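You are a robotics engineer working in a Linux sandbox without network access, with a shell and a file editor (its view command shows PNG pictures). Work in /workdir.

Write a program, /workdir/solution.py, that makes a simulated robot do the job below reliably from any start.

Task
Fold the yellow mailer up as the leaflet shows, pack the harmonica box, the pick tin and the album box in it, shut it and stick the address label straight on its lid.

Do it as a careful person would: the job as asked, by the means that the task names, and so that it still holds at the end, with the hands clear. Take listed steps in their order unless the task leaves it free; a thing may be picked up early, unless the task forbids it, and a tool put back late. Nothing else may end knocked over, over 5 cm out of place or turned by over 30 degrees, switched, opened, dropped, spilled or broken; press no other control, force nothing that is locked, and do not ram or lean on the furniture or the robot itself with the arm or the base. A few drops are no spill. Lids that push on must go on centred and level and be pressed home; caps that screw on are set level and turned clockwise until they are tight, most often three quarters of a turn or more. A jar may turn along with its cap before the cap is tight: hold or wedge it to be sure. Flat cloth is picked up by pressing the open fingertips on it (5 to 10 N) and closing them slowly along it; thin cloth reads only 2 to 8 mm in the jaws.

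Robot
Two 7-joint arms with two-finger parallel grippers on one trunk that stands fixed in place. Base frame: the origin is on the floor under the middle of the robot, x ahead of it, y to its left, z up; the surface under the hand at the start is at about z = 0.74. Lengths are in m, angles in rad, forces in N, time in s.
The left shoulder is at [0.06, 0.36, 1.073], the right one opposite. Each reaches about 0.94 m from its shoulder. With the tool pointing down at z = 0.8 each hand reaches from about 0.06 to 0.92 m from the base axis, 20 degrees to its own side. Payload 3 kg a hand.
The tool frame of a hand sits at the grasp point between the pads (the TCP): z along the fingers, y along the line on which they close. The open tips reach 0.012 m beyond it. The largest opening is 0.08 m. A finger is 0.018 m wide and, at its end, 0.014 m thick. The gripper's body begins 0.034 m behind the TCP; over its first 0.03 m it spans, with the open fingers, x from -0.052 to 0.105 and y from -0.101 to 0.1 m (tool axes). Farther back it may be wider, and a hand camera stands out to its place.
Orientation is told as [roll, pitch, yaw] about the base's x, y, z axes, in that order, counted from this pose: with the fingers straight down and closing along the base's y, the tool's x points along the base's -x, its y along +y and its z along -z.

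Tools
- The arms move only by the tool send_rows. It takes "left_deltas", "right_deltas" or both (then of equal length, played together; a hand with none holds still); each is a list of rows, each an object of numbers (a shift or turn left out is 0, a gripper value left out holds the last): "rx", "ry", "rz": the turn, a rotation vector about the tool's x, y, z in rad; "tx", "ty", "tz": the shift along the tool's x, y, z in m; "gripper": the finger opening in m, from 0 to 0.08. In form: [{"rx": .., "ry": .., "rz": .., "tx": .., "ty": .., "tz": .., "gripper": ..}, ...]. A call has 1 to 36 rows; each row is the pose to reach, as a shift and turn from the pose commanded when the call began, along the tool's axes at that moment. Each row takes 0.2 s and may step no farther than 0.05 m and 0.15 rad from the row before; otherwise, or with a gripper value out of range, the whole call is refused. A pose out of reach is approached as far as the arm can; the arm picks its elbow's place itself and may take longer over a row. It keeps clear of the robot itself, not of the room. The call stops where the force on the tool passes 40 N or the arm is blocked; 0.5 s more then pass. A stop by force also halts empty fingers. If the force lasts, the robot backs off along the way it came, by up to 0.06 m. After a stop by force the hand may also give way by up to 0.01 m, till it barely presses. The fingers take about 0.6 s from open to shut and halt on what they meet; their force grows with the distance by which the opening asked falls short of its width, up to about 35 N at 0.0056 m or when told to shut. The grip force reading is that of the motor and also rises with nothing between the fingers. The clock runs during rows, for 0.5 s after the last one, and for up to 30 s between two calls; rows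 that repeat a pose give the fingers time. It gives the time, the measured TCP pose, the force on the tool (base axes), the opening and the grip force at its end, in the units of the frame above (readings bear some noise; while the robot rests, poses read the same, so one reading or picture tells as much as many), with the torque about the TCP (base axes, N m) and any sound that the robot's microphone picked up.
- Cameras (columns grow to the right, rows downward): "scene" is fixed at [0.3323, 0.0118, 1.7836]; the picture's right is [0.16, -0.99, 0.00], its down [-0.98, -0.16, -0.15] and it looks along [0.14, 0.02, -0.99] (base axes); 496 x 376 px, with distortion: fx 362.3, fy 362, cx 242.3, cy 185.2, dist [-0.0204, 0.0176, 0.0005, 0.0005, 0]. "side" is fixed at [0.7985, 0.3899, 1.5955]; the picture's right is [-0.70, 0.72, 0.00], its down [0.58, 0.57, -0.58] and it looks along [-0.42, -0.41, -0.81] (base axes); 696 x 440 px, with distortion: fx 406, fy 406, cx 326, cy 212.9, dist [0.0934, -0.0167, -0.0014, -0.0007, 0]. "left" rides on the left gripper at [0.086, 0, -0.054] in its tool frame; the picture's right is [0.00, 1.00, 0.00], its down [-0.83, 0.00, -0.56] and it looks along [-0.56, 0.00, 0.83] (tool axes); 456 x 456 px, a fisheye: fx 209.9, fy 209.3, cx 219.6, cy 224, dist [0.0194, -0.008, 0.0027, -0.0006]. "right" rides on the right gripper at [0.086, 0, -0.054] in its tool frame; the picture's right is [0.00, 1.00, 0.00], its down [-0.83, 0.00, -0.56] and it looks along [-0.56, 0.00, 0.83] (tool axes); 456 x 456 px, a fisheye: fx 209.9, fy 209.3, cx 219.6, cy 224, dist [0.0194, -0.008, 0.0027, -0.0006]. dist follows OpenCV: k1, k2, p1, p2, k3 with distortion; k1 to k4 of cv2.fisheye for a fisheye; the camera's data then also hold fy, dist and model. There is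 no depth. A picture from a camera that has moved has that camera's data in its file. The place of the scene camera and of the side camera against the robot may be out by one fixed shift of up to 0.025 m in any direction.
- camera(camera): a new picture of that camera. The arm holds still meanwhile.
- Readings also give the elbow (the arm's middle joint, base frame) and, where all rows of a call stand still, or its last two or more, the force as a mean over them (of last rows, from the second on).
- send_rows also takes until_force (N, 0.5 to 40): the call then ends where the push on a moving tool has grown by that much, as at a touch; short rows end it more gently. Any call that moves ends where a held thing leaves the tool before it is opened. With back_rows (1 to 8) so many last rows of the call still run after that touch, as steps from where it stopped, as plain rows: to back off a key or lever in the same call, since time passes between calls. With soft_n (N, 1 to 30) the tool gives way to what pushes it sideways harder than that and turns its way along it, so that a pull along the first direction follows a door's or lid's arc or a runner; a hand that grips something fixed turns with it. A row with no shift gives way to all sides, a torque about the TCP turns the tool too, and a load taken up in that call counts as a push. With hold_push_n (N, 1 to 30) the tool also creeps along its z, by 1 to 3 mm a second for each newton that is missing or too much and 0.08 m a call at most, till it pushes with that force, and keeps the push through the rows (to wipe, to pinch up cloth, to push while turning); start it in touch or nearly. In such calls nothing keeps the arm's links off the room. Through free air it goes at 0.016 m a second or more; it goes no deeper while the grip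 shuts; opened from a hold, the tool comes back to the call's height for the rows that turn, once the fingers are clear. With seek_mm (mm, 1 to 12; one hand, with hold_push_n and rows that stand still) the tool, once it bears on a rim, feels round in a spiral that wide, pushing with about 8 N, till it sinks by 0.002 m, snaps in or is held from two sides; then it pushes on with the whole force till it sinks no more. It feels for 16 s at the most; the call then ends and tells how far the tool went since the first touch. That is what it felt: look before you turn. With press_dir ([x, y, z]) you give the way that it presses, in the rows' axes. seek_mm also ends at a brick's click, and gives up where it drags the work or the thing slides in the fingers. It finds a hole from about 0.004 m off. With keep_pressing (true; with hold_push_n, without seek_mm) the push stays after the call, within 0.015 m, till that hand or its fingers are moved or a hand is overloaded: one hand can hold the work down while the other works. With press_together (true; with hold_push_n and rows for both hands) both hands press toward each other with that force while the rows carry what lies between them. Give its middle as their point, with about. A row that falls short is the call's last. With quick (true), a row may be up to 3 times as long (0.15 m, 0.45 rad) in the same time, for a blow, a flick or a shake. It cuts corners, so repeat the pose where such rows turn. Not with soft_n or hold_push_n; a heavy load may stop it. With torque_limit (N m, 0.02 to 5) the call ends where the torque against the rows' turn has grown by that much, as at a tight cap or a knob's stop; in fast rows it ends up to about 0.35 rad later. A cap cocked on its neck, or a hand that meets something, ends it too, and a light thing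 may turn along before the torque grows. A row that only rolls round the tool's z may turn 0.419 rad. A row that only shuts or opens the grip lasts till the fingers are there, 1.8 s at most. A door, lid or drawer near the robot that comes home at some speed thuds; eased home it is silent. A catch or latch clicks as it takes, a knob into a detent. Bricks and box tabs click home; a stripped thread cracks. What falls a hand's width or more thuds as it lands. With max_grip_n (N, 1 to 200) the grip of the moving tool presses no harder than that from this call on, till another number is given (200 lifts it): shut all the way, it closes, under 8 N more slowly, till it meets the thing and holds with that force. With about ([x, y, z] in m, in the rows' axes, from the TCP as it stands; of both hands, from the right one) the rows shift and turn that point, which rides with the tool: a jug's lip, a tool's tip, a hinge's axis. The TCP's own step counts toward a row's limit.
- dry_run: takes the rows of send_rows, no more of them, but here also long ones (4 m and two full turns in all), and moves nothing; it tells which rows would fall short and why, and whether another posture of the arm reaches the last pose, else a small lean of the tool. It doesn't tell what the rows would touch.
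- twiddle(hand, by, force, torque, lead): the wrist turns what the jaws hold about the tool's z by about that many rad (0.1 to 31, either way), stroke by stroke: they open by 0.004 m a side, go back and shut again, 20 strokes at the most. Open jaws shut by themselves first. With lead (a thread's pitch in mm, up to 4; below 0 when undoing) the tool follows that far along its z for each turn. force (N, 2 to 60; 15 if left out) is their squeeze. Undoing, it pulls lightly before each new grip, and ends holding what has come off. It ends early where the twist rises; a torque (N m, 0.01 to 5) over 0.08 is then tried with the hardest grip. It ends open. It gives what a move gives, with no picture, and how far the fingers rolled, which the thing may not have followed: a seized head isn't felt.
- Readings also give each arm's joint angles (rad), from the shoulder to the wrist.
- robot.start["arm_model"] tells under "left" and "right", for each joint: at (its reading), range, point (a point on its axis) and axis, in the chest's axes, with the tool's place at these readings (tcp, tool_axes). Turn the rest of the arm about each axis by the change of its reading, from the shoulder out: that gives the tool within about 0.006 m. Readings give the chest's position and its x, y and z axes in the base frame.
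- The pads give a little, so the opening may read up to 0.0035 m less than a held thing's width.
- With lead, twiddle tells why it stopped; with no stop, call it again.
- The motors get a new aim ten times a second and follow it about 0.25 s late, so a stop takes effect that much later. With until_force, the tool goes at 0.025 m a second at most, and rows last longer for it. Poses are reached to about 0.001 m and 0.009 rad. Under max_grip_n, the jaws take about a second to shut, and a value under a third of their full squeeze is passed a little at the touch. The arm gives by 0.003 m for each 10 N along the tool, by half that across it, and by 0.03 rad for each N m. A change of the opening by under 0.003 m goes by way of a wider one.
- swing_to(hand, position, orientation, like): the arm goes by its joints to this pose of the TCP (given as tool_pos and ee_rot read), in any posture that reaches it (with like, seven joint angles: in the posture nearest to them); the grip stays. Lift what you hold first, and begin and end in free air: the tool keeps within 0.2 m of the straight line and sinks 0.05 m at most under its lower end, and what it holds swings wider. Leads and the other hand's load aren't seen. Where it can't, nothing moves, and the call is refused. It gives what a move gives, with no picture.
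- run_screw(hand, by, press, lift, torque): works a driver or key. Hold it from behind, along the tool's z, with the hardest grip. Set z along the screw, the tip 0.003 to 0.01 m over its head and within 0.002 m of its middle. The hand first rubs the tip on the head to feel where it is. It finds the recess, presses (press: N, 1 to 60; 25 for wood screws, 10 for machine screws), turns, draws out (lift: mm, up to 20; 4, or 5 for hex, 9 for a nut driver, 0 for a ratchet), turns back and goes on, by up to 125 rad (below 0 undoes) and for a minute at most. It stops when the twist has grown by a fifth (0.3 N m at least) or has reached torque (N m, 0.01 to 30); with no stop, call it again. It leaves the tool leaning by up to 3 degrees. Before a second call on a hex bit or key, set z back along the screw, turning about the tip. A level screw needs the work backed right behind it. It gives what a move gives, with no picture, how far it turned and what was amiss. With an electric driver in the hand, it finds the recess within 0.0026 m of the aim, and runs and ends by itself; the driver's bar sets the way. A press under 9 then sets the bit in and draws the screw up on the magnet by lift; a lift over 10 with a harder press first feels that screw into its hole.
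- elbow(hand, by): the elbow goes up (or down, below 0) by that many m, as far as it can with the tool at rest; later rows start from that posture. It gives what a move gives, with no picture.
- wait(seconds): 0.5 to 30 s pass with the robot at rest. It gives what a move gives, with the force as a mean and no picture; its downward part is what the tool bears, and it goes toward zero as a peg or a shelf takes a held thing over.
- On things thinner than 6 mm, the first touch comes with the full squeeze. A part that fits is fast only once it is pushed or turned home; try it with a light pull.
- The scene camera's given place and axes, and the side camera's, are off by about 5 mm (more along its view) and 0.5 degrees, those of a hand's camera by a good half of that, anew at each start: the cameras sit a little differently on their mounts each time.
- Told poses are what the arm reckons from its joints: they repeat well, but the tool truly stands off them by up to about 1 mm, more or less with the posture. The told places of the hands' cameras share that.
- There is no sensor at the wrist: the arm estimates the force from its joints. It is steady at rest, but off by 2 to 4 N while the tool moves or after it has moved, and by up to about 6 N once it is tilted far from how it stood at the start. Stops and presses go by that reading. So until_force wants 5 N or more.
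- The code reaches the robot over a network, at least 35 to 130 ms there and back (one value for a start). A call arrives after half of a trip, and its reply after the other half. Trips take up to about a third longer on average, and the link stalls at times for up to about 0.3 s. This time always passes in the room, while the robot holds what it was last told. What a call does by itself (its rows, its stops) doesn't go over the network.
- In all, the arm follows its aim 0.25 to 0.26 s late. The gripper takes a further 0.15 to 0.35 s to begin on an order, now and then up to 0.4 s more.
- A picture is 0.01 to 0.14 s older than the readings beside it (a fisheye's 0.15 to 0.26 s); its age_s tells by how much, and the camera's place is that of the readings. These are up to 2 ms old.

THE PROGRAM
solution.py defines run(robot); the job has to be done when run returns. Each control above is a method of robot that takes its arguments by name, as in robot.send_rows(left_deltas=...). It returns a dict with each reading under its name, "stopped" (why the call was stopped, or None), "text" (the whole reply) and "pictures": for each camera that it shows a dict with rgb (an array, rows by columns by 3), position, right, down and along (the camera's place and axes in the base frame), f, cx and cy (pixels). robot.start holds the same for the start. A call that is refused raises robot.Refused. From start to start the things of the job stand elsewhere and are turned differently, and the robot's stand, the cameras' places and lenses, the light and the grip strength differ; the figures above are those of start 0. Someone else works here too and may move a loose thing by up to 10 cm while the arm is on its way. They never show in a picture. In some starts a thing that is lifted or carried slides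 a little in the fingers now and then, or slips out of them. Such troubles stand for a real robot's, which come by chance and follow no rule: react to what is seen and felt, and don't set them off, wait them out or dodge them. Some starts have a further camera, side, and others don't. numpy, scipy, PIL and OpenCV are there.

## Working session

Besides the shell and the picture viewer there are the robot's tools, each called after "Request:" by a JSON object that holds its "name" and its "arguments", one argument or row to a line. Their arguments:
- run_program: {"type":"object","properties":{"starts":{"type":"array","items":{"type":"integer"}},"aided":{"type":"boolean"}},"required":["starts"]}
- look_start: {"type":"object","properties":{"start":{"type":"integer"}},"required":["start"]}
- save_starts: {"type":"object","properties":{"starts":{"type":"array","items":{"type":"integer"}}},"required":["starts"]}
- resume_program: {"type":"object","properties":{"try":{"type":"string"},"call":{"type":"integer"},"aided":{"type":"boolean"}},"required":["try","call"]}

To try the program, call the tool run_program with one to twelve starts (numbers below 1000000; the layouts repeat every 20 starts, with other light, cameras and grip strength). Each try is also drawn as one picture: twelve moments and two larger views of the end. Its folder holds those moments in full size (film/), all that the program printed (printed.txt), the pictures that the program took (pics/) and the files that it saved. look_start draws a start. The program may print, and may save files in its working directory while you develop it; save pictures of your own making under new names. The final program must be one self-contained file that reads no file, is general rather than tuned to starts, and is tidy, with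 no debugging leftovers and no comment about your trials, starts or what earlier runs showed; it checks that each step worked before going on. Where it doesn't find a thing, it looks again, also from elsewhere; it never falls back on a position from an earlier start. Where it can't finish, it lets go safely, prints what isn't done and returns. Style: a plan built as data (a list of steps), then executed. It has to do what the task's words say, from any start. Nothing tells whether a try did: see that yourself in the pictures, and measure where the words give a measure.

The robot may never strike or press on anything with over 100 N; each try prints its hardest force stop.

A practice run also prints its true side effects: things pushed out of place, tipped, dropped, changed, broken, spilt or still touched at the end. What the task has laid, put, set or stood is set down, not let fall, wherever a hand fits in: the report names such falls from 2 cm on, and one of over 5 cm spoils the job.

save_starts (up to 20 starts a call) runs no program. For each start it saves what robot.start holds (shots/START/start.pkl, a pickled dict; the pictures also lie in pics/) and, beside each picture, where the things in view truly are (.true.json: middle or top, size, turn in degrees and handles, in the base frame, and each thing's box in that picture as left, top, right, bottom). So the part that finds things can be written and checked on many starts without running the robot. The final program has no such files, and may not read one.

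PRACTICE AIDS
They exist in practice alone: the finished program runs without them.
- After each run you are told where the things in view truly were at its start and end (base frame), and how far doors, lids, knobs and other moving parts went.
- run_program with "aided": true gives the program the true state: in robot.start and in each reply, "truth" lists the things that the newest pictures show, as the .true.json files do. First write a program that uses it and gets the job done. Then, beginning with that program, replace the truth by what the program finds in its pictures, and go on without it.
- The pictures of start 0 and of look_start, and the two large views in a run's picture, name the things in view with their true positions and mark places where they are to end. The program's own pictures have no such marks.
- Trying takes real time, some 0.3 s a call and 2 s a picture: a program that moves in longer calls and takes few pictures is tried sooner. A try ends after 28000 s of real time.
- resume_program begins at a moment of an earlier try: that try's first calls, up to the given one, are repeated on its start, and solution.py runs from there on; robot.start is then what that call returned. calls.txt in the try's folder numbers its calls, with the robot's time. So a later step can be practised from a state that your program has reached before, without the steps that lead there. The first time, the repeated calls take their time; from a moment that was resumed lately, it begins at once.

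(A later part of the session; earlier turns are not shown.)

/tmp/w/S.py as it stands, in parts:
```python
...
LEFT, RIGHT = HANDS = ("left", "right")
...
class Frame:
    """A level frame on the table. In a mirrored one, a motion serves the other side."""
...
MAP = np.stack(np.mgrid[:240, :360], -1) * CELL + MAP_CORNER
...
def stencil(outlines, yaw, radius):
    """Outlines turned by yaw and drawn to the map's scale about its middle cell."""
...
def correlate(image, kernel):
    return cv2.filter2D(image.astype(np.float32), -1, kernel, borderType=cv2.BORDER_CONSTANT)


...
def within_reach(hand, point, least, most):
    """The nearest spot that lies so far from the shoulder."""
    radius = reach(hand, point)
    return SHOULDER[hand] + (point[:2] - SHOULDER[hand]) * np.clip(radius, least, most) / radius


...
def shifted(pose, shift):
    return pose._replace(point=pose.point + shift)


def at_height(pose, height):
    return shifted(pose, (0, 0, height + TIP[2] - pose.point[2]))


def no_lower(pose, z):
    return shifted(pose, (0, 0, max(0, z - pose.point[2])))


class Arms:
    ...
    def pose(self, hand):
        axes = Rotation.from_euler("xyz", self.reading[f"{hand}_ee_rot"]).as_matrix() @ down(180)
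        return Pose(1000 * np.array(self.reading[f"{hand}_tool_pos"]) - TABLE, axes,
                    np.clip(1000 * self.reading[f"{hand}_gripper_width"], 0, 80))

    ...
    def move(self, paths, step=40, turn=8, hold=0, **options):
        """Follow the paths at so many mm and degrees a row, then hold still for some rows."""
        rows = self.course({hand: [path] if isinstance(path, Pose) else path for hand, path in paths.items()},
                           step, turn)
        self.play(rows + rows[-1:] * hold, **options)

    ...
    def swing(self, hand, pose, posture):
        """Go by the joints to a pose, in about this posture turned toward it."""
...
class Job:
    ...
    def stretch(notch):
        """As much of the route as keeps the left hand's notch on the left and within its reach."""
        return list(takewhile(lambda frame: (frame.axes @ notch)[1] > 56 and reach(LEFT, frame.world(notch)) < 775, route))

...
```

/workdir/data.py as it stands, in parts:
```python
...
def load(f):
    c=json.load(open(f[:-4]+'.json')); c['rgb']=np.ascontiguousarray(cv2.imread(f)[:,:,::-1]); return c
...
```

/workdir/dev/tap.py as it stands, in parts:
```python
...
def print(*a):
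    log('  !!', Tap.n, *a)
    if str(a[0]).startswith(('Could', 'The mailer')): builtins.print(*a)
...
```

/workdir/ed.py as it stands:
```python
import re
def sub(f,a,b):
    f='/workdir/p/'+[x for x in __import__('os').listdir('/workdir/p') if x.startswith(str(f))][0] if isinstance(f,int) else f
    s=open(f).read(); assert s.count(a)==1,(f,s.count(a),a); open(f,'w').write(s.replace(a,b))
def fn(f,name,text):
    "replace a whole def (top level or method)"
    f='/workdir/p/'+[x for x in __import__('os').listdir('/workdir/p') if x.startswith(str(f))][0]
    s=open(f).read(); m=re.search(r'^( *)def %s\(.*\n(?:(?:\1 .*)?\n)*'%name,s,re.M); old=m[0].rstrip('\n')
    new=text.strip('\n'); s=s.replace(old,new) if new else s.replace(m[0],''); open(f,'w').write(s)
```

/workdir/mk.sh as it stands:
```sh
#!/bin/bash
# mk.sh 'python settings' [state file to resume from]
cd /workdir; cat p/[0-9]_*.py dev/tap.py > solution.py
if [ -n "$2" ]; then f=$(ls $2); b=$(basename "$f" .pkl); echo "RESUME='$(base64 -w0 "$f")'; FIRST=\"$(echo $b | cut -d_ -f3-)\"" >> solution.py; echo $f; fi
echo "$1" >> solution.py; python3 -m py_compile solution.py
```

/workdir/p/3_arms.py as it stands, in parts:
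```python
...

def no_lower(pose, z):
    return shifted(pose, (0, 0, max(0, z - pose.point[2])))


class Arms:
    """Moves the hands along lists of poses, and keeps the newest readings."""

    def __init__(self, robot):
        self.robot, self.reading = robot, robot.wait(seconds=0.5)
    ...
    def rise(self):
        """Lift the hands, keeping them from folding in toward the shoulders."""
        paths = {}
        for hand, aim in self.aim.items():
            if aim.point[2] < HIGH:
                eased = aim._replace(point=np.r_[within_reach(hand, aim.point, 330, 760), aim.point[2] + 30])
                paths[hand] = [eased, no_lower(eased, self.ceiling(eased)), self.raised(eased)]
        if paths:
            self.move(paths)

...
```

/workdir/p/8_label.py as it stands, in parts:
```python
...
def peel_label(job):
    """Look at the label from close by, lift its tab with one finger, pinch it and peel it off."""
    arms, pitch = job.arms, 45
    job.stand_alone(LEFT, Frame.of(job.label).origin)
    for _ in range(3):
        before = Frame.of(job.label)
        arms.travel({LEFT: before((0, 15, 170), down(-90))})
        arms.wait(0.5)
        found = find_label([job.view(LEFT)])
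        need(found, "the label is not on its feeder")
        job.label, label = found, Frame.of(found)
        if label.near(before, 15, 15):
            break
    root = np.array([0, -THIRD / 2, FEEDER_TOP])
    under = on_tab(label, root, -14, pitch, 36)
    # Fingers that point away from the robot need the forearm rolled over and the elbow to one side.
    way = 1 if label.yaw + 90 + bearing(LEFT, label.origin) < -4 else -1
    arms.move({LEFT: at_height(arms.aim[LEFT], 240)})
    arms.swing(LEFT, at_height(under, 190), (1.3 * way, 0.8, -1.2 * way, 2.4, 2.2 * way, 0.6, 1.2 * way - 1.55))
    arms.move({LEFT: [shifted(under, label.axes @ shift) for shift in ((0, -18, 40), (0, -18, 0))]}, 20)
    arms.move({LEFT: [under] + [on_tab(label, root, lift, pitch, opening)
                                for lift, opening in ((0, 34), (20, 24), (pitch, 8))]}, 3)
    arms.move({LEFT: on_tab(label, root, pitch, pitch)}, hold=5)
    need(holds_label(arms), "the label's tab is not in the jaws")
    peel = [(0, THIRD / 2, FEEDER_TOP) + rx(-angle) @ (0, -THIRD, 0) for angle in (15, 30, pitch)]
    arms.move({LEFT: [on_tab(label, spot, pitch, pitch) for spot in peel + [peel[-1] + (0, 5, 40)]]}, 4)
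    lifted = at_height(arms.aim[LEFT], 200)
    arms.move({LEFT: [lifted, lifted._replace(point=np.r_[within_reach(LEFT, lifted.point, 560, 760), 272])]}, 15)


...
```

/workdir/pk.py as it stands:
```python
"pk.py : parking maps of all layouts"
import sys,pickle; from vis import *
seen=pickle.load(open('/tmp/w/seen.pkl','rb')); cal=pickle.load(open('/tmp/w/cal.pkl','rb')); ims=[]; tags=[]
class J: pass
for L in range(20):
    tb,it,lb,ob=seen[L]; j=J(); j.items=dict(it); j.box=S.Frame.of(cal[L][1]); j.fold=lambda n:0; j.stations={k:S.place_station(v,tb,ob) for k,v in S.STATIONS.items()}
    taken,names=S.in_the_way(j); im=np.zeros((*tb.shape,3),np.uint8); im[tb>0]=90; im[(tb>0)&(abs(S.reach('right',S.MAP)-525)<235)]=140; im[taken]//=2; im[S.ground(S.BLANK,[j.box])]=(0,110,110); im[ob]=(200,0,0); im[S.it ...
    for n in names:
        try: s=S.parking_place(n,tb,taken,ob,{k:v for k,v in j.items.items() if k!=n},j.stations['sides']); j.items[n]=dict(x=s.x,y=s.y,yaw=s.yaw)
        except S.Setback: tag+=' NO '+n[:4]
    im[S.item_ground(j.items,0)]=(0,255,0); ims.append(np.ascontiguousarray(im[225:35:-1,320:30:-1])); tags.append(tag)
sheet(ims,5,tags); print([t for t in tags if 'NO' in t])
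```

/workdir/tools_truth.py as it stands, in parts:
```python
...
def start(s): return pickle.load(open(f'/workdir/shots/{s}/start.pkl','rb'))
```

```bash
cd /workdir && cat p/7_pack.py p/4_room.py
```

```text
# ---------------------------------------------------------------- the things to pack

LOW = 45


def grasp_pose(hand, frame, height, opening=None):
    """The jaws across an item that lies in this frame, whichever way round suits the wrist."""
    return min((frame((0, 0, height), down(azimuth), opening=opening) for azimuth in (0, 180)),
               key=lambda pose: abs(wrist_roll(hand, pose)))


def hand_for(frame, liked):
    """The liked hand if it reaches down to this spot, else the one that does better."""
    return min((liked, OTHER[liked]), key=lambda hand: max(abs(reach(hand, frame.origin) - 530), 240))


def holding(arms, hand, name):
    return abs(arms.pose(hand).opening - ITEMS[name].width + 1) < 4.5


def pick_up(job, name, hand, depth):
    """Look at an item from close above, grip it so deep and lift it over its like."""
    arms, item = job.arms, ITEMS[name]
    job.stand_alone(hand, Frame.of(job.items[name]).origin)
    for _ in range(3):
        place = Frame.of(job.items[name])
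        outward = within_reach(hand, place.origin, 320, 760) - place.origin[:2]
        arms.travel({hand: shifted(grasp_pose(hand, place, 85, 75), (*outward, 0))})
        arms.wait(0.5)
        found = find_item([job.view(hand)], name, job.table)
        need(found, f"the {name} is not where it was")
        job.items[name] = found
        if Frame.of(found).near(place, 15, 15, period=180):
            break
    azimuth = np.degrees(np.arctan2(*arms.aim[hand].axes[1::-1, 0]))
    place = Frame(found["x"], found["y"], azimuth + wrap(found["yaw"] - azimuth, 180))
    arms.move({hand: place((0, 0, item.height + 14), down(0), opening=item.width + 14)}, 20, hold=1)
    arms.move({hand: place((0, 0, item.height - depth), down(0))}, 5, until_force=12)
    arms.grip(hand, 0)
    need(holding(arms, hand, name), f"the {name} is not in the jaws")
    arms.move({hand: shifted(at_height(arms.aim[hand], LOW), (*(outward / 4), 0))}, 12)


def in_the_way(job):
    """The ground that the work needs, and the items that lie on it."""
    route = blank_route(job.box, job.stations["walls"]) if job.fold("front") < 45 else []
    taken = work_ground(job.stations) | ground(BLANK + NOTCHES, route, 15)
    core = cv2.erode(np.uint8(taken), np.ones((3, 3)))
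    return taken, [name for name in reversed(ITEMS) if core[item_ground({name: job.items[name]}, 0)].sum() > 6]


def way_is_clear(job):
    for name in filter(job.has_left, ITEMS):
        need(job.find_again(name), f"the {name} is not to be seen")
    return not in_the_way(job)[1]


def clear_the_way(job):
    """Put aside each item that is in the way; to change hands, it is set down on the blank."""
    arms = job.arms
    taken, names = in_the_way(job)
    for name in names:
        item = ITEMS[name]
        others = {other: state for other, state in job.items.items() if other != name}
        spot = parking_place(name, job.table, taken, job.obstacles, others, job.stations["sides"])
        first = hand_for(Frame.of(job.items[name]), hand_for(spot, RIGHT))
        last = hand_for(spot, first)
        for hand, goal, floor in [(first, job.box, 3)] * (first != last) + [(last, spot, 0)]:
            on_blank = (item_ground({name: job.items[name]}, 0) & ground(BLANK, [job.box])).sum() * CELL ** 2
            lifted = 3 * min(1, 2 * on_blank / (item.length * item.width))
            pick_up(job, name, hand, item.height - 4 - lifted)
            arms.travel({hand: grasp_pose(hand, goal, LOW)}, 25)
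            need(holding(arms, hand, name), f"the {name} slipped out")
            arms.move({hand: at_height(arms.aim[hand], floor + 15)}, 10)
            arms.set_down(hand, floor + 5)
            arms.grip(hand, item.width + 14)
            job.items[name] = {"x": goal.x, "y": goal.y, "yaw": goal.yaw}
            arms.rise()


def hand_fits(job, name):
    """Whether the hand can come down on an item without meeting the mailer."""
    x, y, _ = job.box.local(Frame.of(job.items[name]).origin)
    return abs(x) > 205 or not -180 < y < 310


def draw_mailer_away(job, name):
    x, y, _ = job.box.local(Frame.of(job.items[name]).origin)
    shift = min((x - np.copysign(220, x), 0, 0), (0, y + 195, 0), (0, y - 325, 0), key=np.linalg.norm)
    carry_mailer(job, Frame(*job.box.world(shift)[:2], job.box.yaw))


# Where each item goes: x, the hand camera's azimuth, the hand's tilt, the fingertips' height and the grip's depth.
BERTHS = {"pick tin": (25, -90, 0, 29.5, 6), "album box": (-25, -90, 0, 29.5, 6), "harmonica box": (0, 0, 13, 40, 8)}


def pack(job, name):
    """Bring an item in from the side, low over the table, and set it as deep as the hand fits."""
    arms = job.arms
    place = Frame.of(job.items[name])
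    side = np.sign(job.box.local(place.origin)[0])
    hand = hand_for(place, RIGHT if side > 0 else LEFT)
    x, azimuth, tilt, height, depth = BERTHS[name]
    axes = rx(tilt) @ down(azimuth if hand == RIGHT else 180 - azimuth)

    def above(x, z):
        return job.box((x, 1 - (z - height) * np.tan(np.radians(tilt)), z), axes)

    pick_up(job, name, hand, depth)
    arms.travel({hand: job.box((side * 230, -15, LOW), axes)}, 25)
    need(holding(arms, hand, name), f"the {name} slipped out")
    arms.move({hand: [above(side * 170, 105), above(x, 105)]}, 20)
    need(holding(arms, hand, name), f"the {name} slipped out")
    job.stowed.add(name)
    arms.move({hand: above(x, height)}, 8)
    arms.grip(hand, ITEMS[name].width + 6)
    arms.move({hand: above(x, 120)}, 20)


def packed(job, name):
    """Whether the item shows inside the mailer, after it was let into it or is nowhere else to be seen."""
    if name not in job.stowed and (not job.has_left(name) or job.find_again(name)):
        return False
    inside = ground([rectangle(-70, 70, -45, 45)], [job.box])
    if from_above(job.views, ITEMS[name].colour, 25)[inside].sum() < 8 and job.find_again(name):
        job.stowed.discard(name)
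        return False
    return True


# ---------------------------------------------------------------- room to work

BLANK_MIDDLE = (0, 55, 0)
BLANK = [plate.corners for plate in MAILER.plates.values()]
NOTCHES = [rectangle(x - 22, x + 22, y - 22, y + 22) for x in (-155, 155) for y in (-80, 80)]
HAND = [rectangle(-35, 35, -112, 112), rectangle(-125, 125, -30, 30)]

# A station is a place of the mailer: where the arms like it, how far from there they still manage, the yaws
# that do, what must lie on the table, and the room that the mailer and the hands take up near the table.
Station = namedtuple("Station", "best limits yaws footing room")


def circle(x, y, radius):
    return np.transpose(cos_sin(np.arange(0, 360, 15))) * radius + (x, y)


STATIONS = {
    "walls": Station((460, 0), (430, 540, -150, 90), [180], rectangle(-100, 190, -150, 130),
                     [circle(0, 55, 260), rectangle(-125, 125, -270, 330)]),
    "sides": Station((500, -30), (480, 560, -200, 90), [-90], rectangle(-200, 200, -90, 90),
                     [circle(0, 0, 200), rectangle(-335, 335, -115, 140), rectangle(-375, 375, -50, 40),
                      rectangle(-40, 40, 0, 270)]),
    "lid": Station((470, -40), (430, 540, -200, 60), [180], rectangle(-110, 110, -90, 110),
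                   [rectangle(-150, 150, -260, 270)]),
}


def clearance(mask):
    """A map of the distance to the nearest marked cell."""
    return cv2.distanceTransform(np.uint8(mask == 0), cv2.DIST_L2, 5).clip(0, 500) * CELL


def ground(outlines, frames, margin=0):
    """A map of the ground that outlines cover in any of the frames."""
    covered = np.zeros(MAP.shape[:2], np.uint8)
    for frame in frames:
        for outline in outlines:
            cells = (frame.world(np.c_[outline, np.zeros(len(outline))])[:, :2] - MAP_CORNER) / CELL
            cv2.fillPoly(covered, [np.round(cells[:, ::-1]).astype(np.int32)], 1)
    return clearance(covered) <= margin


def item_ground(items, margin):
    covers = [ground([SHAPES[name].plates[name].corners], [Frame.of(state)], margin) for name, state in items.items()]
    return np.any(covers + [np.zeros(MAP.shape[:2])], 0)


def frames_between(start, goal, pivot=(0, 0, 0), count=8):
    return [start.toward(goal, part, pivot) for part in np.linspace(0, 1, count + 1)]


def find_obstacles(views, table, mailer, items, label):
    """A map of what stands on the table besides the mailer and the things to pack."""
    free = (from_above(views, "table", 0) > 0.15) | ground(BLANK, [Frame.of(mailer)], 12) | item_ground(items, 20)
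    things = cv2.morphologyEx(cv2.erode(table, np.ones((7, 7))) * ~free, cv2.MORPH_OPEN, np.ones((7, 7)))
    return (things > 0) | ground([FEEDER, LABEL.plates["label"].corners], [Frame.of(label)], 5)


def place_station(station, table, obstacles):
    """The frame of a station that keeps clear of the obstacles and is easiest on the arms."""
    x, y = np.moveaxis(MAP, -1, 0)
    x0, x1, y0, y1 = station.limits
    effort = np.where((x >= x0) & (x <= x1) & (y >= y0) & (y <= y1), np.linalg.norm(MAP - station.best, axis=2), np.inf)
    crowding = np.clip(1 - clearance(obstacles) / 35, 0, 1) ** 2
    costs = [effort + 3 * abs(yaw - station.yaws[0]) + 10 * correlate(crowding, stencil(station.room, yaw, 400))
             + 5 * correlate(1 - table, stencil([station.footing], yaw, 400)) for yaw in station.yaws]
    turn, row, column = np.unravel_index(np.argmin(costs), np.shape(costs))
    return Frame(*MAP[row, column], station.yaws[turn])


def blank_route(start, goal):
    """The flat blank first slides to the station, where it has room to turn."""
    middle = goal.world(BLANK_MIDDLE) - start.axes @ BLANK_MIDDLE
    there = Frame(*middle[:2], start.yaw)
    return frames_between(start, there, count=4) + frames_between(there, goal, BLANK_MIDDLE, 24)[1:]


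def work_ground(stations):
    """A map of the ground that the things to pack must keep off from the first station on."""
    walls, sides = stations["walls"], stations["sides"]
    return (ground(BLANK + [rectangle(-70, 70, -200, 0)], [walls], 15)
            | ground([rectangle(-238, 238, -58, 58), rectangle(-140, 140, -90, 90)], frames_between(walls, sides), 15)
            | ground([rectangle(-285, 285, -70, 135), rectangle(-195, 195, -175, 400)], [sides]))


def open_way(obstacles, point, margin):
    """A map of the spots from which a straight line to a point keeps clear of the obstacles."""
    cells = np.int32((np.linspace(MAP, point[:2], 16)[:-3] - MAP_CORNER) / CELL)
    return clearance(obstacles)[cells[..., 0], cells[..., 1]].min(0) > margin


def parking_place(name, table, taken, obstacles, others, station):
    """A frame where an item can wait, best to the station's right and in the right hand's reach."""
    length, width = ITEMS[name][:2]
    body = [SHAPES[name].plates[name].corners]
    fingers = [rectangle(-14, 14, -width / 2 - 30, width / 2 + 30)]
    jaws = [rectangle(-14, 14, -52, 52)]
    occupied = item_ground(others, 6)
    barred = (cv2.erode(table, np.ones((7, 7))) == 0) | taken | occupied | ground(jaws, map(Frame.of, others.values()))
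    effort = (np.linalg.norm(MAP - station.world((250, 0, 0))[:2], axis=2)
              + np.select([np.abs(reach(hand, MAP) - 525) < 235 for hand in (RIGHT, LEFT)], [0, 500], np.inf)
              + 1e4 * ~open_way(obstacles, station.world((-150, 0, 0)), length / 2 + 15))
    yaws = range(180, 360, 15)
    costs = [effort + 1e4 * sum(correlate(image, stencil(outlines, yaw, 140)) for image, outlines in
                                ((barred, body), (occupied, fingers), (obstacles, HAND))) for yaw in yaws]
    turn, row, column = np.unravel_index(np.argmin(costs), np.shape(costs))
    need(costs[turn][row, column] < 5e3, f"there is no room to put the {name} aside")
    return Frame(*MAP[row, column], yaws[turn])
```

```bash
cd /workdir && ls runs | tail -20; cat runs/035_start300/printed.txt | tail -20 | cut -c1-400; cat runs/036*/printed.txt | tail -50 | cut -c1-260
```

```text
033_start210
033_start211
033_start212
033_start213
033_start217
033_start218
034_start204
035_start300
035_start301
035_start303
035_start305
035_start306
035_start308
035_start309
035_start310
035_start315
035_start316
035_start317
035_start318
036_start303
Could not lay the label on the lid: the mailer is lost from sight
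```

```bash
cd /workdir && grep '!!' runs/035_start300/log.txt | cut -c1-500; ls runs/036_start303; tail -40 runs/036_start303/log.txt | cut -c1-260; cat jq.py | head -30
```

```text
  !! 478 lay the label on the lid: it found no way there; nothing moved
  !! 481 look: it found no way there; nothing moved
  !! 482 look: it found no way there; nothing moved
  !! 482 Could not lay the label on the lid: the mailer is lost from sight
  !! 482 Not done: lay the label on the lid; press the label down
calls.txt
film
film.png
log.txt
printed.txt
replies.jsonl
solution.py
527 346 -89 560: way -1 -1 ok 6s
635 344 -70 560: way -1 -1 ok 6s
541 223 -87 560: way -1 -1 ok 6s
693 310 -101 560: way 1 1 ok 4s
587 275 -105 560: way 1 1 ok 4s
684 321 -66 560: way -1 -1 ok 6s
599 300 -66 560: way -1 -1 ok 5s
594 295 -113 560: way 1 1 ok 4s
646 380 -63 560: way -1 -1 ok 6s
638 313 -70 560: way -1 -1 ok 6s
674 130 -82 560: way -1 -1 ok 6s
663 320 -103 560: way 1 1 ok 4s
603 349 -101 560: way 1 1 ok 4s
661 279 -90 560: way -1 -1 ok 6s
701 292 -78 560: way -1 -1 ok 6s
692 288 -80 560: way -1 -1 ok 6s
673 338 -64 560: way -1 -1 ok 6s
602 266 -59 560: way -1 -1 ok 5s
578 394 -90 560: way -1 -1 ok 6s
527 345 -90 560: way -1 -1 ok 6s
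556 418 -111 560: way 1 1 ok 4s
613 271 -93 560: way -1 -1 ok 6s
597 294 -85 560: way -1 -1 ok 6s
493 373 -86 560: way -1 -1 ok 6s
532 381 -101 560: way 1 1 ok 5s
548 230 -95 560: way -1 -1 ok 6s
516 260 -73 560: way -1 -1 ok 6s
526 311 -59 560: way -1 -1 ok 5s
615 366 -86 560: way -1 -1 ok 6s
525 236 -59 560: way -1 -1 ok 5s
557 226 -81 560: way -1 -1 ok 6s
590 340 -63 560: way -1 -1 ok 5s
495 321 -91 560: way -1 -1 ok 6s
498 347 -67 560: FAIL in it found no way there; nothing moved upright works
527 345 -90 0: way -1 -1 ok 6s
500 330 -90 0: way -1 -1 ok 6s
510 380 -80 0: way -1 -1 ok 6s
"jq.py run from to : joints"
import sys; from vis import *; import arm
for r in data.replies('runs/'+sys.argv[1]):
    if int(sys.argv[2])<=r['n']<=int(sys.argv[3]) and 'left_tool_pos' in r:
        q={h:np.array(r[h+'_joint angles']) for h in S.HANDS}
        print(r['n'],r['at'],*['%s%s q%s e%s'%(h[0],tool(r,h).point.astype(int),q[h],(np.array(r[h+'_elbow'])*1000-S.TABLE).astype(int)) for h in S.HANDS if h[0] in (sys.argv[4] if len(sys.argv)>4 else 'lr')],arm.gap(q['left'],q['right']),'STOP' if r['stopped'] else '')
```

```bash
cd /workdir && python3 jq.py 035_start300 466 482 l | cut -c1-220; python3 - <<'E'
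import pickle,glob
s=pickle.load(open(sorted(glob.glob('shots/*/start.pkl'))[0],'rb'))
print([j['range'] for j in s['arm_model']['left']['joints']] if 'joints' in s['arm_model']['left'] else s['arm_model']['left'].keys())
E
python3 jq.py 036_start303 1 22 l | cut -c1-200
```

```text
466 stand_aside:823 l[423 109 332] q[ 0.13 -0.35  0.45  2.41  0.17  1.06  0.47] e[ 15 330 655] (377, 5, 2) 
467 stand_alone:828 l[523 344 332] q[ 0.02 -0.25  0.01  2.35  0.01  1.04  0.02] e[ 60 358 660] (471, 2, 2) 
468 peel_label:1437 l[538 345 182] q[0.02 0.03 0.01 2.46 0.   0.64 0.04] e[153 356 645] (471, 2, 2) 
469 peel_label:1438 l[538 345 182] q[0.02 0.03 0.01 2.46 0.   0.64 0.04] e[153 356 645] (471, 2, 2) 
471 peel_label:1448 l[538 346 252] q[ 0.02 -0.1   0.01  2.41  0.    0.83  0.04] e[109 358 656] (471, 2, 2) 
472 peel_label:1449 l[493 343 202] q[-2.02  0.43  1.86  2.7  -2.4   0.3  -2.67] e[ 83 494 629] (504, 2, 3) 
473 peel_label:1450 l[474 342  82] q[-1.43  0.63  1.2   2.71 -2.78  0.63 -2.49] e[165 556 571] (531, 2, 2) 
474 peel_label:1451 l[490 343 100] q[-1.45  0.58  1.25  2.68 -2.71  0.56 -2.5 ] e[162 544 582] (532, 2, 2) 
475 peel_label:1453 l[489 343  98] q[-1.44  0.59  1.24  2.68 -2.72  0.57 -2.5 ] e[162 546 581] (532, 2, 2) 
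476 peel_label:1456 l[501 343 159] q[-1.68  0.42  1.54  2.65 -2.56  0.38 -2.52] e[126 500 619] (522, 2, 3) 
477 peel_label:1457 l[501 343 272] q[-2.44  0.44  2.26  2.71 -1.95  0.16 -3.08] e[ 35 463 640] (487, 2, 3) 
479 let_go:1592 l[458 343 314] q[-2.52  0.82  2.34  2.9  -1.55  0.39 -3.57] e[-60 520 590] (485, 2, 3) 
480 rise:648 l[459 343 336] q[-2.31  1.07  2.22  2.89 -1.55  0.69 -3.64] e[-62 592 528] (491, 2, 3) 
dict_keys(['at', 'range', 'point', 'axis', 'slides', 'tcp', 'tool_axes'])
1 __init__:565 l[632 202 312] q[ 0.18  0.15  0.09  1.92 -0.02  1.07  0.28] e[187 328 631] (322, 5, 5) 
2 rise:650 l[632 202 332] q[ 0.18  0.14  0.09  1.89 -0.01  1.11  0.28] e[182 330 635] (322, 5, 5) 
3 stand_aside:825 l[632 202 332] q[ 0.18  0.14  0.09  1.89 -0.01  1.11  0.28] e[182 330 635] (396, 5, 5) 
4 stand_aside:825 l[632 202 332] q[ 0.18  0.14  0.09  1.89 -0.01  1.11  0.28] e[182 330 635] (471, 2, 3) 
5 stand_alone:830 l[526 346 332] q[ 0.06 -0.24 -0.03  2.33 -0.01  1.04  0.03] e[ 64 362 659] (471, 2, 2) 
6 run:1757 l[542 346 252] q[ 0.06 -0.09 -0.03  2.39 -0.    0.84  0.04] e[113 359 655] (471, 2, 2) 
7 run:1760 l[493 345 201] q[-2.02  0.43  1.85  2.7  -2.38  0.3  -2.69] e[ 81 494 628] (504, 2, 3) 
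8 run:1763 l[618 340 271] q[-1.37  0.15  1.25  2.32 -1.87  0.02 -3.02] e[151 415 641] (526, 2, 2) 
9 run:1765 l[449  62 332] q[ 0.13 -0.19  0.5   2.26  0.11  1.06  0.57] e[ 65 319 656] (362, 5, 2) 
10 stand_alone:830 l[559 347 332] q[-0.01 -0.14  0.03  2.23  0.01  1.05  0.02] e[ 96 357 657] (470, 2, 2) 
11 run:1757 l[649 348 252] q[-0.01  0.21  0.03  2.01 -0.01  0.93  0.37] e[206 359 625] (470, 2, 2) 
12 run:1760 l[604 332 201] q[-1.41  0.69  1.48  2.45 -2.01  0.82 -2.85] e[175 551 572] (529, 2, 2) 
13 run:1763 l[619 332 271] q[-1.54  0.65  1.67  2.41 -1.8   0.8  -3.02] e[148 540 589] (530, 2, 3) 
14 run:1765 l[450  62 331] q[ 0.14 -0.19  0.49  2.26  0.1   1.05  0.57] e[ 65 320 657] (362, 5, 2) 
15 stand_alone:830 l[540 221 332] q[-0.01 -0.15  0.28  2.23  0.04  1.05  0.25] e[ 93 337 657] (470, 2, 2) 
16 run:1757 l[555 224 251] q[-0.02  0.    0.28  2.29  0.    0.85  0.32] e[139 338 649] (470, 2, 2) 
17 run:1760 l[507 221 201] q[-1.58  0.38  1.81  2.65 -2.07  0.53 -2.65] e[138 460 634] (460, 6, 2) 
18 run:1763 l[594 194 272] q[-1.43  0.13  1.67  2.39 -1.62  0.3  -2.97] e[146 380 647] (488, 6, 2) 
19 run:1765 l[449  62 332] q[ 0.16 -0.19  0.47  2.26  0.1   1.06  0.57] e[ 65 320 657] (362, 5, 2) 
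20 stand_alone:830 l[557 319 332] q[ 0.05 -0.14  0.03  2.23  0.01  1.05  0.08] e[ 97 355 658] (471, 2, 2) 
21 run:1757 l[707 306 252] q[ 0.05  0.38  0.03  1.76 -0.02  1.   -0.1 ] e[253 347 596] (471, 2, 2) 
22 run:1760 l[660 316 202] q[ 1.32  0.65 -1.22  2.24  2.06  0.48 -0.09] e[187 171 566] (368, 3, 2) 
```

```bash
cd /workdir && python3 - <<'E'
from ed import *
sub(8,'''    arms.swing(LEFT, at_height(under, 190), (1.3 * way, 0.8, -1.2 * way, 2.4, 2.2 * way, 0.6, 1.2 * way - 1.55))
    arms.move({LEFT: [shifted(under, label.axes @ shift) for shift in ((0, -18, 40), (0, -18, 0))]}, 20)
''','''    posture = (1.3 * way, 0.8, -1.2 * way, 2.4, 2.2 * way, 0.6, 1.2 * way - 1.55)
    arms.swing(LEFT, held_out(LEFT, at_height(under, 190), 440), posture)
    arms.move({LEFT: [shifted(under, label.axes @ (0, -18, height)) for height in (100, 40, 0)]}, 20)
''')
sub(8,'''    arms.move({LEFT: [lifted, lifted._replace(point=np.r_[within_reach(LEFT, lifted.point, 560, 760), 272])]}, 15)
''','''    arms.move({LEFT: [lifted, held_out(LEFT, at_height(lifted, 260), 560)]}, 15)
''')
sub(3,'''def no_lower(pose, z):
    return shifted(pose, (0, 0, max(0, z - pose.point[2])))
''','''def no_lower(pose, z):
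    return shifted(pose, (0, 0, max(0, z - pose.point[2])))


def held_out(hand, pose, least):
    """The pose, moved where need be so that the arm is neither folded up nor at full stretch."""
    return pose._replace(point=np.r_[within_reach(hand, pose.point, least, 760), pose.point[2]])
''')
sub(3,'''eased = aim._replace(point=np.r_[within_reach(hand, aim.point, 330, 760), aim.point[2] + 30])''','''eased = held_out(hand, shifted(aim, (0, 0, 30)), 330)''')
sub(4,'''# A station is a place of the mailer: where the arms like it, how far from there they still manage, the yaws
# that do, what must lie on the table, and the room that the mailer and the hands take up near the table.
Station = namedtuple("Station", "best limits yaws footing room")''','''# A station is a place of the mailer: where the arms like it, how far from there they still manage, its yaw,
# what must lie on the table, and the room that the mailer and the hands take up near the table.
Station = namedtuple("Station", "best limits yaw footing room")''')
sub(4,'''(430, 540, -150, 90), [180],''','''(430, 540, -150, 90), 180,''')
sub(4,'''(480, 560, -200, 90), [-90],''','''(480, 560, -200, 90), -90,''')
sub(4,'''(430, 540, -200, 60), [180],''','''(430, 540, -200, 60), 180,''')
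sub(4,'''    costs = [effort + 3 * abs(yaw - station.yaws[0]) + 10 * correlate(crowding, stencil(station.room, yaw, 400))
             + 5 * correlate(1 - table, stencil([station.footing], yaw, 400)) for yaw in station.yaws]
    turn, row, column = np.unravel_index(np.argmin(costs), np.shape(costs))
    return Frame(*MAP[row, column], station.yaws[turn])
''','''    cost = (effort + 10 * correlate(crowding, stencil(station.room, station.yaw, 400))
            + 5 * correlate(1 - table, stencil([station.footing], station.yaw, 400)))
    return Frame(*MAP[np.unravel_index(np.argmin(cost), cost.shape)], station.yaw)
''')
E
grep -n yaws dev/tap.py kc.py pk.py | head; ./mk.sh 'USE_TRUTH=False' && (time timeout 550 python3 kc.py 2>&1 | tail -30 | cut -c1-200)
```

```text
sim s 1232 calls 506
pick_up:1337                       gap82        4:2  
raise_front_wall:973               gap55        10:-2  
raise_front_wall:974               gap55        10:0  
raise_front_wall:975               gap55        10:2  
raise_front_wall:980               gap55        10:2  
rise:655<make room                 gap25        12:-1 0:4  
raise_front_wall:983               gap55        10:-10  
raise_front_wall:986               gap55        10:-10  
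take_front_middle:1076             l q4         10:49  
raise_front_wall:986               l lim j6     1:1  
hold_side_chain:1022               l jump       9:-147  
raise_side:1160                    lamp         9:23 17:24 6:24 12:24  
raise_side:1162                    lamp         9:24 17:24 6:24 12:24  
raise_side:1164                    lamp         9:22 17:23 6:24 12:24  
pick_up:1337                       gap25        9:7  
pick_up:1337                       lamp         18:21  
real	0m49.595s
user	0m49.146s
sys	0m0.622s
```

Request:
{"name": "run_program", "arguments": {
  "starts": [400,419,402,407,414,406,416,404,411,412,413,409],
  "aided": true
}}

```text
start 400: the program ran to its end; ended at 1179 s after 494 calls; force stops 2, the hardest at 40 N; side effects: order label is still touched; picture: runs/037_start400/film.png
truly, at the start (base frame, m): yellow mailer middle [0.486, 0.079, 0.742], turned 138.0 degrees; harmonica box middle [0.305, -0.247, 0.75], turned 3.0 degrees; yellow mailer inside top [0.483, 0.076, 0.743], turned 138.0 degrees; pick tin middle [0.629, -0.18, 0.748], turned 91.0 degrees; album box middle [0.439, -0.325, 0.748], turned 93.0 degrees; address label middle [0.527, 0.345, 0.815], turned -90.0 degrees; label feeder middle [0.566, 0.345, 0.777], turned -90.0 degrees; yellow mailer front wall middle [0.548, 0.147, 0.742], turned to -0.0 degrees (shut 90.0, open 0.0); yellow mailer left front ear middle [0.628, 0.072, 0.742], turned to -0.0 degrees (shut 90.0, open 0.0); yellow mailer right front ear middle [0.465, 0.22, 0.742], turned to -0.0 degrees (shut 90.0, open 0.0); yellow mailer left lid wing middle [0.44, -0.125, 0.742], turned to -0.0 degrees (shut 90.0, open 0.0); yellow mailer left back ear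 middle [0.507, -0.062, 0.742], turned to -0.0 degrees (shut 90.0, open 0.0); yellow mailer left outer wall middle [0.578, -0.004, 0.742], turned to 0.0 degrees (shut 90.0, open 0.0); yellow mailer right outer wall middle [0.394, 0.162, 0.742], turned to 0.0 degrees (shut 90.0, open 0.0); leaflet middle [0.874, 0.02, 0.873], turned -90.0 degrees; yellow mailer left wall top middle [0.607, -0.03, 0.742], turned to -0.0 degrees (shut 90.0, open 0.0)
truly, at the end (base frame, m): yellow mailer middle [0.469, -0.037, 0.741], turned -179.0 degrees; harmonica box middle [0.469, -0.04, 0.769], turned 1.0 degrees; yellow mailer inside top [0.469, -0.041, 0.743], turned -179.0 degrees; pick tin middle [0.444, -0.037, 0.751], turned 91.0 degrees; album box middle [0.494, -0.037, 0.751], turned -89.0 degrees; address label middle [0.478, 0.345, 1.022], turned -90.0 degrees; label feeder middle [0.566, 0.345, 0.777], turned -90.0 degrees; folded blue t-shirt middle [0.4, 0.51, 0.771], turned -89.0 degrees; folded blue t-shirt middle [0.41, 0.515, 0.75], turned -91.0 degrees; yellow mailer front wall middle [0.468, 0.019, 0.777], turned to 90.3 degrees (shut 90.0, open 0.0); yellow mailer tuck flap middle [0.468, 0.015, 0.776], turned to 85.6 degrees (shut 90.0, open 0.0)
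truly, parts that move: yellow mailer front wall turns from 90 (shut) to 0 (open) degrees: -0 at the start, -0 to 156 on the way, 90.3 at the end; yellow mailer left front ear turns from 90 (shut) to 0 (open) degrees: -0 at the start, -56.3 to 158.5 on the way, 89.5 at the end; yellow mailer right front ear turns from 90 (shut) to 0 (open) degrees: -0 at the start, -56.3 to 158.7 on the way, 89.5 at the end; yellow mailer left lid wing turns from 90 (shut) to 0 (open) degrees: -0 at the start, -0 to 167.8 on the way, 98 at the end; yellow mailer left back ear turns from 90 (shut) to 0 (open) degrees: -0 at the start, -8.4 to 145.1 on the way, 89.5 at the end; yellow mailer left outer wall turns from 90 (shut) to 0 (open) degrees: 0 at the start, 0 to 90.4 on the way, 89.6 at the end; yellow mailer right outer wall turns from 90 (shut) to 0 (open) degrees: 0 at the start, -0.8 to 90.4 on the way, 89.6 at the end; yellow mailer left wall top turns from 90 (shut) to 0 (open) degrees: -0 at the start, -0 to 88.8 on the way, 87.3 at the end
Could not lay the label on the lid: the mailer is lost from sight

start 419: the program ran to its end; ended at 1184 s after 508 calls; force stops 1, the hardest at 40 N; side effects: order label is still touched; picture: runs/037_start419/film.png
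truly, at the start (base frame, m): yellow mailer middle [0.48, -0.084, 0.742], turned 9.0 degrees; harmonica box middle [0.302, -0.297, 0.75], turned 80.0 degrees; yellow mailer inside top [0.479, -0.08, 0.743], turned 9.0 degrees; pick tin middle [0.48, -0.298, 0.748], turned -98.0 degrees; album box middle [0.603, -0.323, 0.748], turned -30.0 degrees; address label middle [0.527, 0.345, 0.815], turned -90.0 degrees; yellow mailer right back ear middle [0.574, 0.023, 0.742], turned to -0.0 degrees (shut 90.0, open 0.0); yellow mailer right lid wing middle [0.553, 0.113, 0.742], turned to -0.0 degrees (shut 90.0, open 0.0); yellow mailer back wall middle [0.465, 0.007, 0.742], turned to -0.0 degrees (shut 90.0, open 0.0); yellow mailer front wall middle [0.495, -0.174, 0.742], turned to -0.0 degrees (shut 90.0, open 0.0); yellow mailer lid middle [0.45, 0.096, 0.742], turned to -0.0 degrees (shut 90.0, open 0.0); yellow mailer right outer wall middle [0.602, -0.064, 0.742], turned to 0.0 degrees (shut 90.0, open 0.0); yellow mailer right front ear middle [0.603, -0.155, 0.742], turned to -0.0 degrees (shut 90.0, open 0.0); yellow mailer right wall top middle [0.641, -0.057, 0.742], turned to -0.0 degrees (shut 90.0, open 0.0); yellow mailer right inner wall middle [0.678, -0.051, 0.742], turned to -0.0 degrees (shut 90.0, open 0.0); yellow mailer left front ear middle [0.386, -0.191, 0.742], turned to -0.0 degrees (shut 90.0, open 0.0)
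truly, at the end (base frame, m): yellow mailer middle [0.474, -0.036, 0.741], turned -180.0 degrees; harmonica box middle [0.472, -0.04, 0.769], turned 0.0 degrees; yellow mailer inside top [0.474, -0.04, 0.743], turned -180.0 degrees; pick tin middle [0.449, -0.036, 0.751], turned -89.0 degrees; album box middle [0.499, -0.035, 0.751], turned 91.0 degrees; address label middle [0.477, 0.346, 1.021], turned -90.0 degrees; label feeder middle [0.566, 0.345, 0.777], turned -90.0 degrees; folded blue t-shirt middle [0.4, 0.51, 0.771], turned -89.0 degrees; folded blue t-shirt middle [0.41, 0.515, 0.75], turned -91.0 degrees; yellow mailer front wall middle [0.473, 0.02, 0.777], turned to 90.4 degrees (shut 90.0, open 0.0); yellow mailer tuck flap middle [0.473, 0.017, 0.776], turned to 86.2 degrees (shut 90.0, open 0.0)
truly, parts that move: yellow mailer right back ear turns from 90 (shut) to 0 (open) degrees: -0 at the start, -8.7 to 144.9 on the way, 89.5 at the end; yellow mailer right lid wing turns from 90 (shut) to 0 (open) degrees: -0 at the start, -0 to 166.8 on the way, 97.3 at the end; yellow mailer back wall turns from 90 (shut) to 0 (open) degrees: -0 at the start, -0 to 140.4 on the way, 89.1 at the end; yellow mailer front wall turns from 90 (shut) to 0 (open) degrees: -0 at the start, -0 to 156.1 on the way, 90.4 at the end; yellow mailer lid turns from 90 (shut) to 0 (open) degrees: -0 at the start, -87.8 to 93.4 on the way, 93.3 at the end; yellow mailer right outer wall turns from 90 (shut) to 0 (open) degrees: 0 at the start, -1.7 to 90.4 on the way, 89.6 at the end; yellow mailer right front ear turns from 90 (shut) to 0 (open) degrees: -0 at the start, -56.6 to 157.9 on the way, 89.5 at the end; yellow mailer right wall top turns from 90 (shut) to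 0 (open) degrees: -0 at the start, -0.8 to 90.5 on the way, 89.4 at the end
Could not lay the label on the lid: the mailer is lost from sight

start 402: the program ran to its end; ended at 1153 s after 480 calls; force stops 1, the hardest at 40 N; side effects: order label is still touched; picture: runs/037_start402/film.png
truly, at the start (base frame, m): yellow mailer middle [0.391, -0.049, 0.742], turned -60.0 degrees; harmonica box middle [0.349, -0.404, 0.75], turned 33.0 degrees; yellow mailer inside top [0.394, -0.047, 0.743], turned -60.0 degrees; pick tin middle [0.615, -0.41, 0.748], turned -127.0 degrees; album box middle [0.47, -0.347, 0.748], turned 33.0 degrees; address label middle [0.541, 0.223, 0.815], turned -87.0 degrees; yellow mailer left back ear middle [0.415, 0.092, 0.742], turned to -0.0 degrees (shut 90.0, open 0.0); yellow mailer left outer wall middle [0.329, 0.059, 0.742], turned to 0.0 degrees (shut 90.0, open 0.0); yellow mailer back wall middle [0.471, -0.003, 0.742], turned to -0.0 degrees (shut 90.0, open 0.0); yellow mailer left wall top middle [0.31, 0.093, 0.742], turned to -0.0 degrees (shut 90.0, open 0.0); yellow mailer left lid wing middle [0.498, 0.131, 0.742], turned to -0.0 degrees (shut 90.0, open 0.0); yellow mailer right inner wall middle [0.49, -0.223, 0.742], turned to -0.0 degrees (shut 90.0, open 0.0); yellow mailer left inner wall middle [0.291, 0.126, 0.742], turned to -0.0 degrees (shut 90.0, open 0.0); yellow mailer lid middle [0.549, 0.042, 0.742], turned to -0.0 degrees (shut 90.0, open 0.0); yellow mailer left front ear middle [0.257, 0.002, 0.742], turned to -0.0 degrees (shut 90.0, open 0.0); yellow mailer front wall middle [0.311, -0.094, 0.742], turned to -0.0 degrees (shut 90.0, open 0.0)
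truly, at the end (base frame, m): yellow mailer middle [0.471, -0.127, 0.741], turned 180.0 degrees; harmonica box middle [0.47, -0.13, 0.769], turned -1.0 degrees; yellow mailer inside top [0.471, -0.131, 0.743], turned 180.0 degrees; album box middle [0.497, -0.127, 0.751], turned 89.0 degrees; address label middle [0.584, 0.198, 1.038], turned -87.0 degrees; label feeder middle [0.58, 0.225, 0.777], turned -87.0 degrees; folded blue t-shirt middle [0.4, 0.41, 0.771], turned -89.0 degrees; yellow mailer front wall middle [0.471, -0.071, 0.777], turned to 90.3 degrees (shut 90.0, open 0.0); yellow mailer tuck flap middle [0.471, -0.074, 0.776], turned to 86.0 degrees (shut 90.0, open 0.0); yellow mailer left wall top middle [0.556, -0.127, 0.813], turned to 86.6 degrees (shut 90.0, open 0.0); folded blue t-shirt middle [0.41, 0.415, 0.75], turned -91.0 degrees; yellow mailer left front ear middle [0.556, -0.096, 0.775], turned to 89.5 degrees (shut 90.0, open 0.0); yellow mailer lid middle [0.471, -0.13, 0.81], turned to 93.5 degrees (shut 90.0, open 0.0); yellow mailer left lid wing middle [0.545, -0.131, 0.784], turned to 97.3 degrees (shut 90.0, open 0.0); yellow mailer left inner wall middle [0.552, -0.127, 0.778], turned to 92.8 degrees (shut 90.0, open 0.0); yellow mailer left outer wall middle [0.559, -0.127, 0.777], turned to 89.6 degrees (shut 90.0, open 0.0)
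truly, parts that move: yellow mailer left back ear turns from 90 (shut) to 0 (open) degrees: -0 at the start, -7.5 to 145 on the way, 89.5 at the end; yellow mailer left outer wall turns from 90 (shut) to 0 (open) degrees: 0 at the start, 0 to 90.4 on the way, 89.6 at the end; yellow mailer back wall turns from 90 (shut) to 0 (open) degrees: -0 at the start, -0 to 139.9 on the way, 88.9 at the end; yellow mailer left wall top turns from 90 (shut) to 0 (open) degrees: -0 at the start, -0 to 88.1 on the way, 86.6 at the end; yellow mailer left lid wing turns from 90 (shut) to 0 (open) degrees: -0 at the start, -0 to 167.3 on the way, 97.3 at the end; yellow mailer right inner wall turns from 90 (shut) to 0 (open) degrees: -0 at the start, -0 to 105.1 on the way, 89.2 at the end; yellow mailer left inner wall turns from 90 (shut) to 0 (open) degrees: -0 at the start, -0 to 122.2 on the way, 92.8 at the end; yellow mailer lid turns from 90 (shut) to 0 (open) degrees: -0 at the start, -88 to 93.5 on the way, 93.5 at the end
Could not lay the label on the lid: the mailer is lost from sight

start 407: the program ran to its end; ended at 1211 s after 511 calls; force stops 1, the hardest at 40 N; side effects: none; picture: runs/037_start407/film.png
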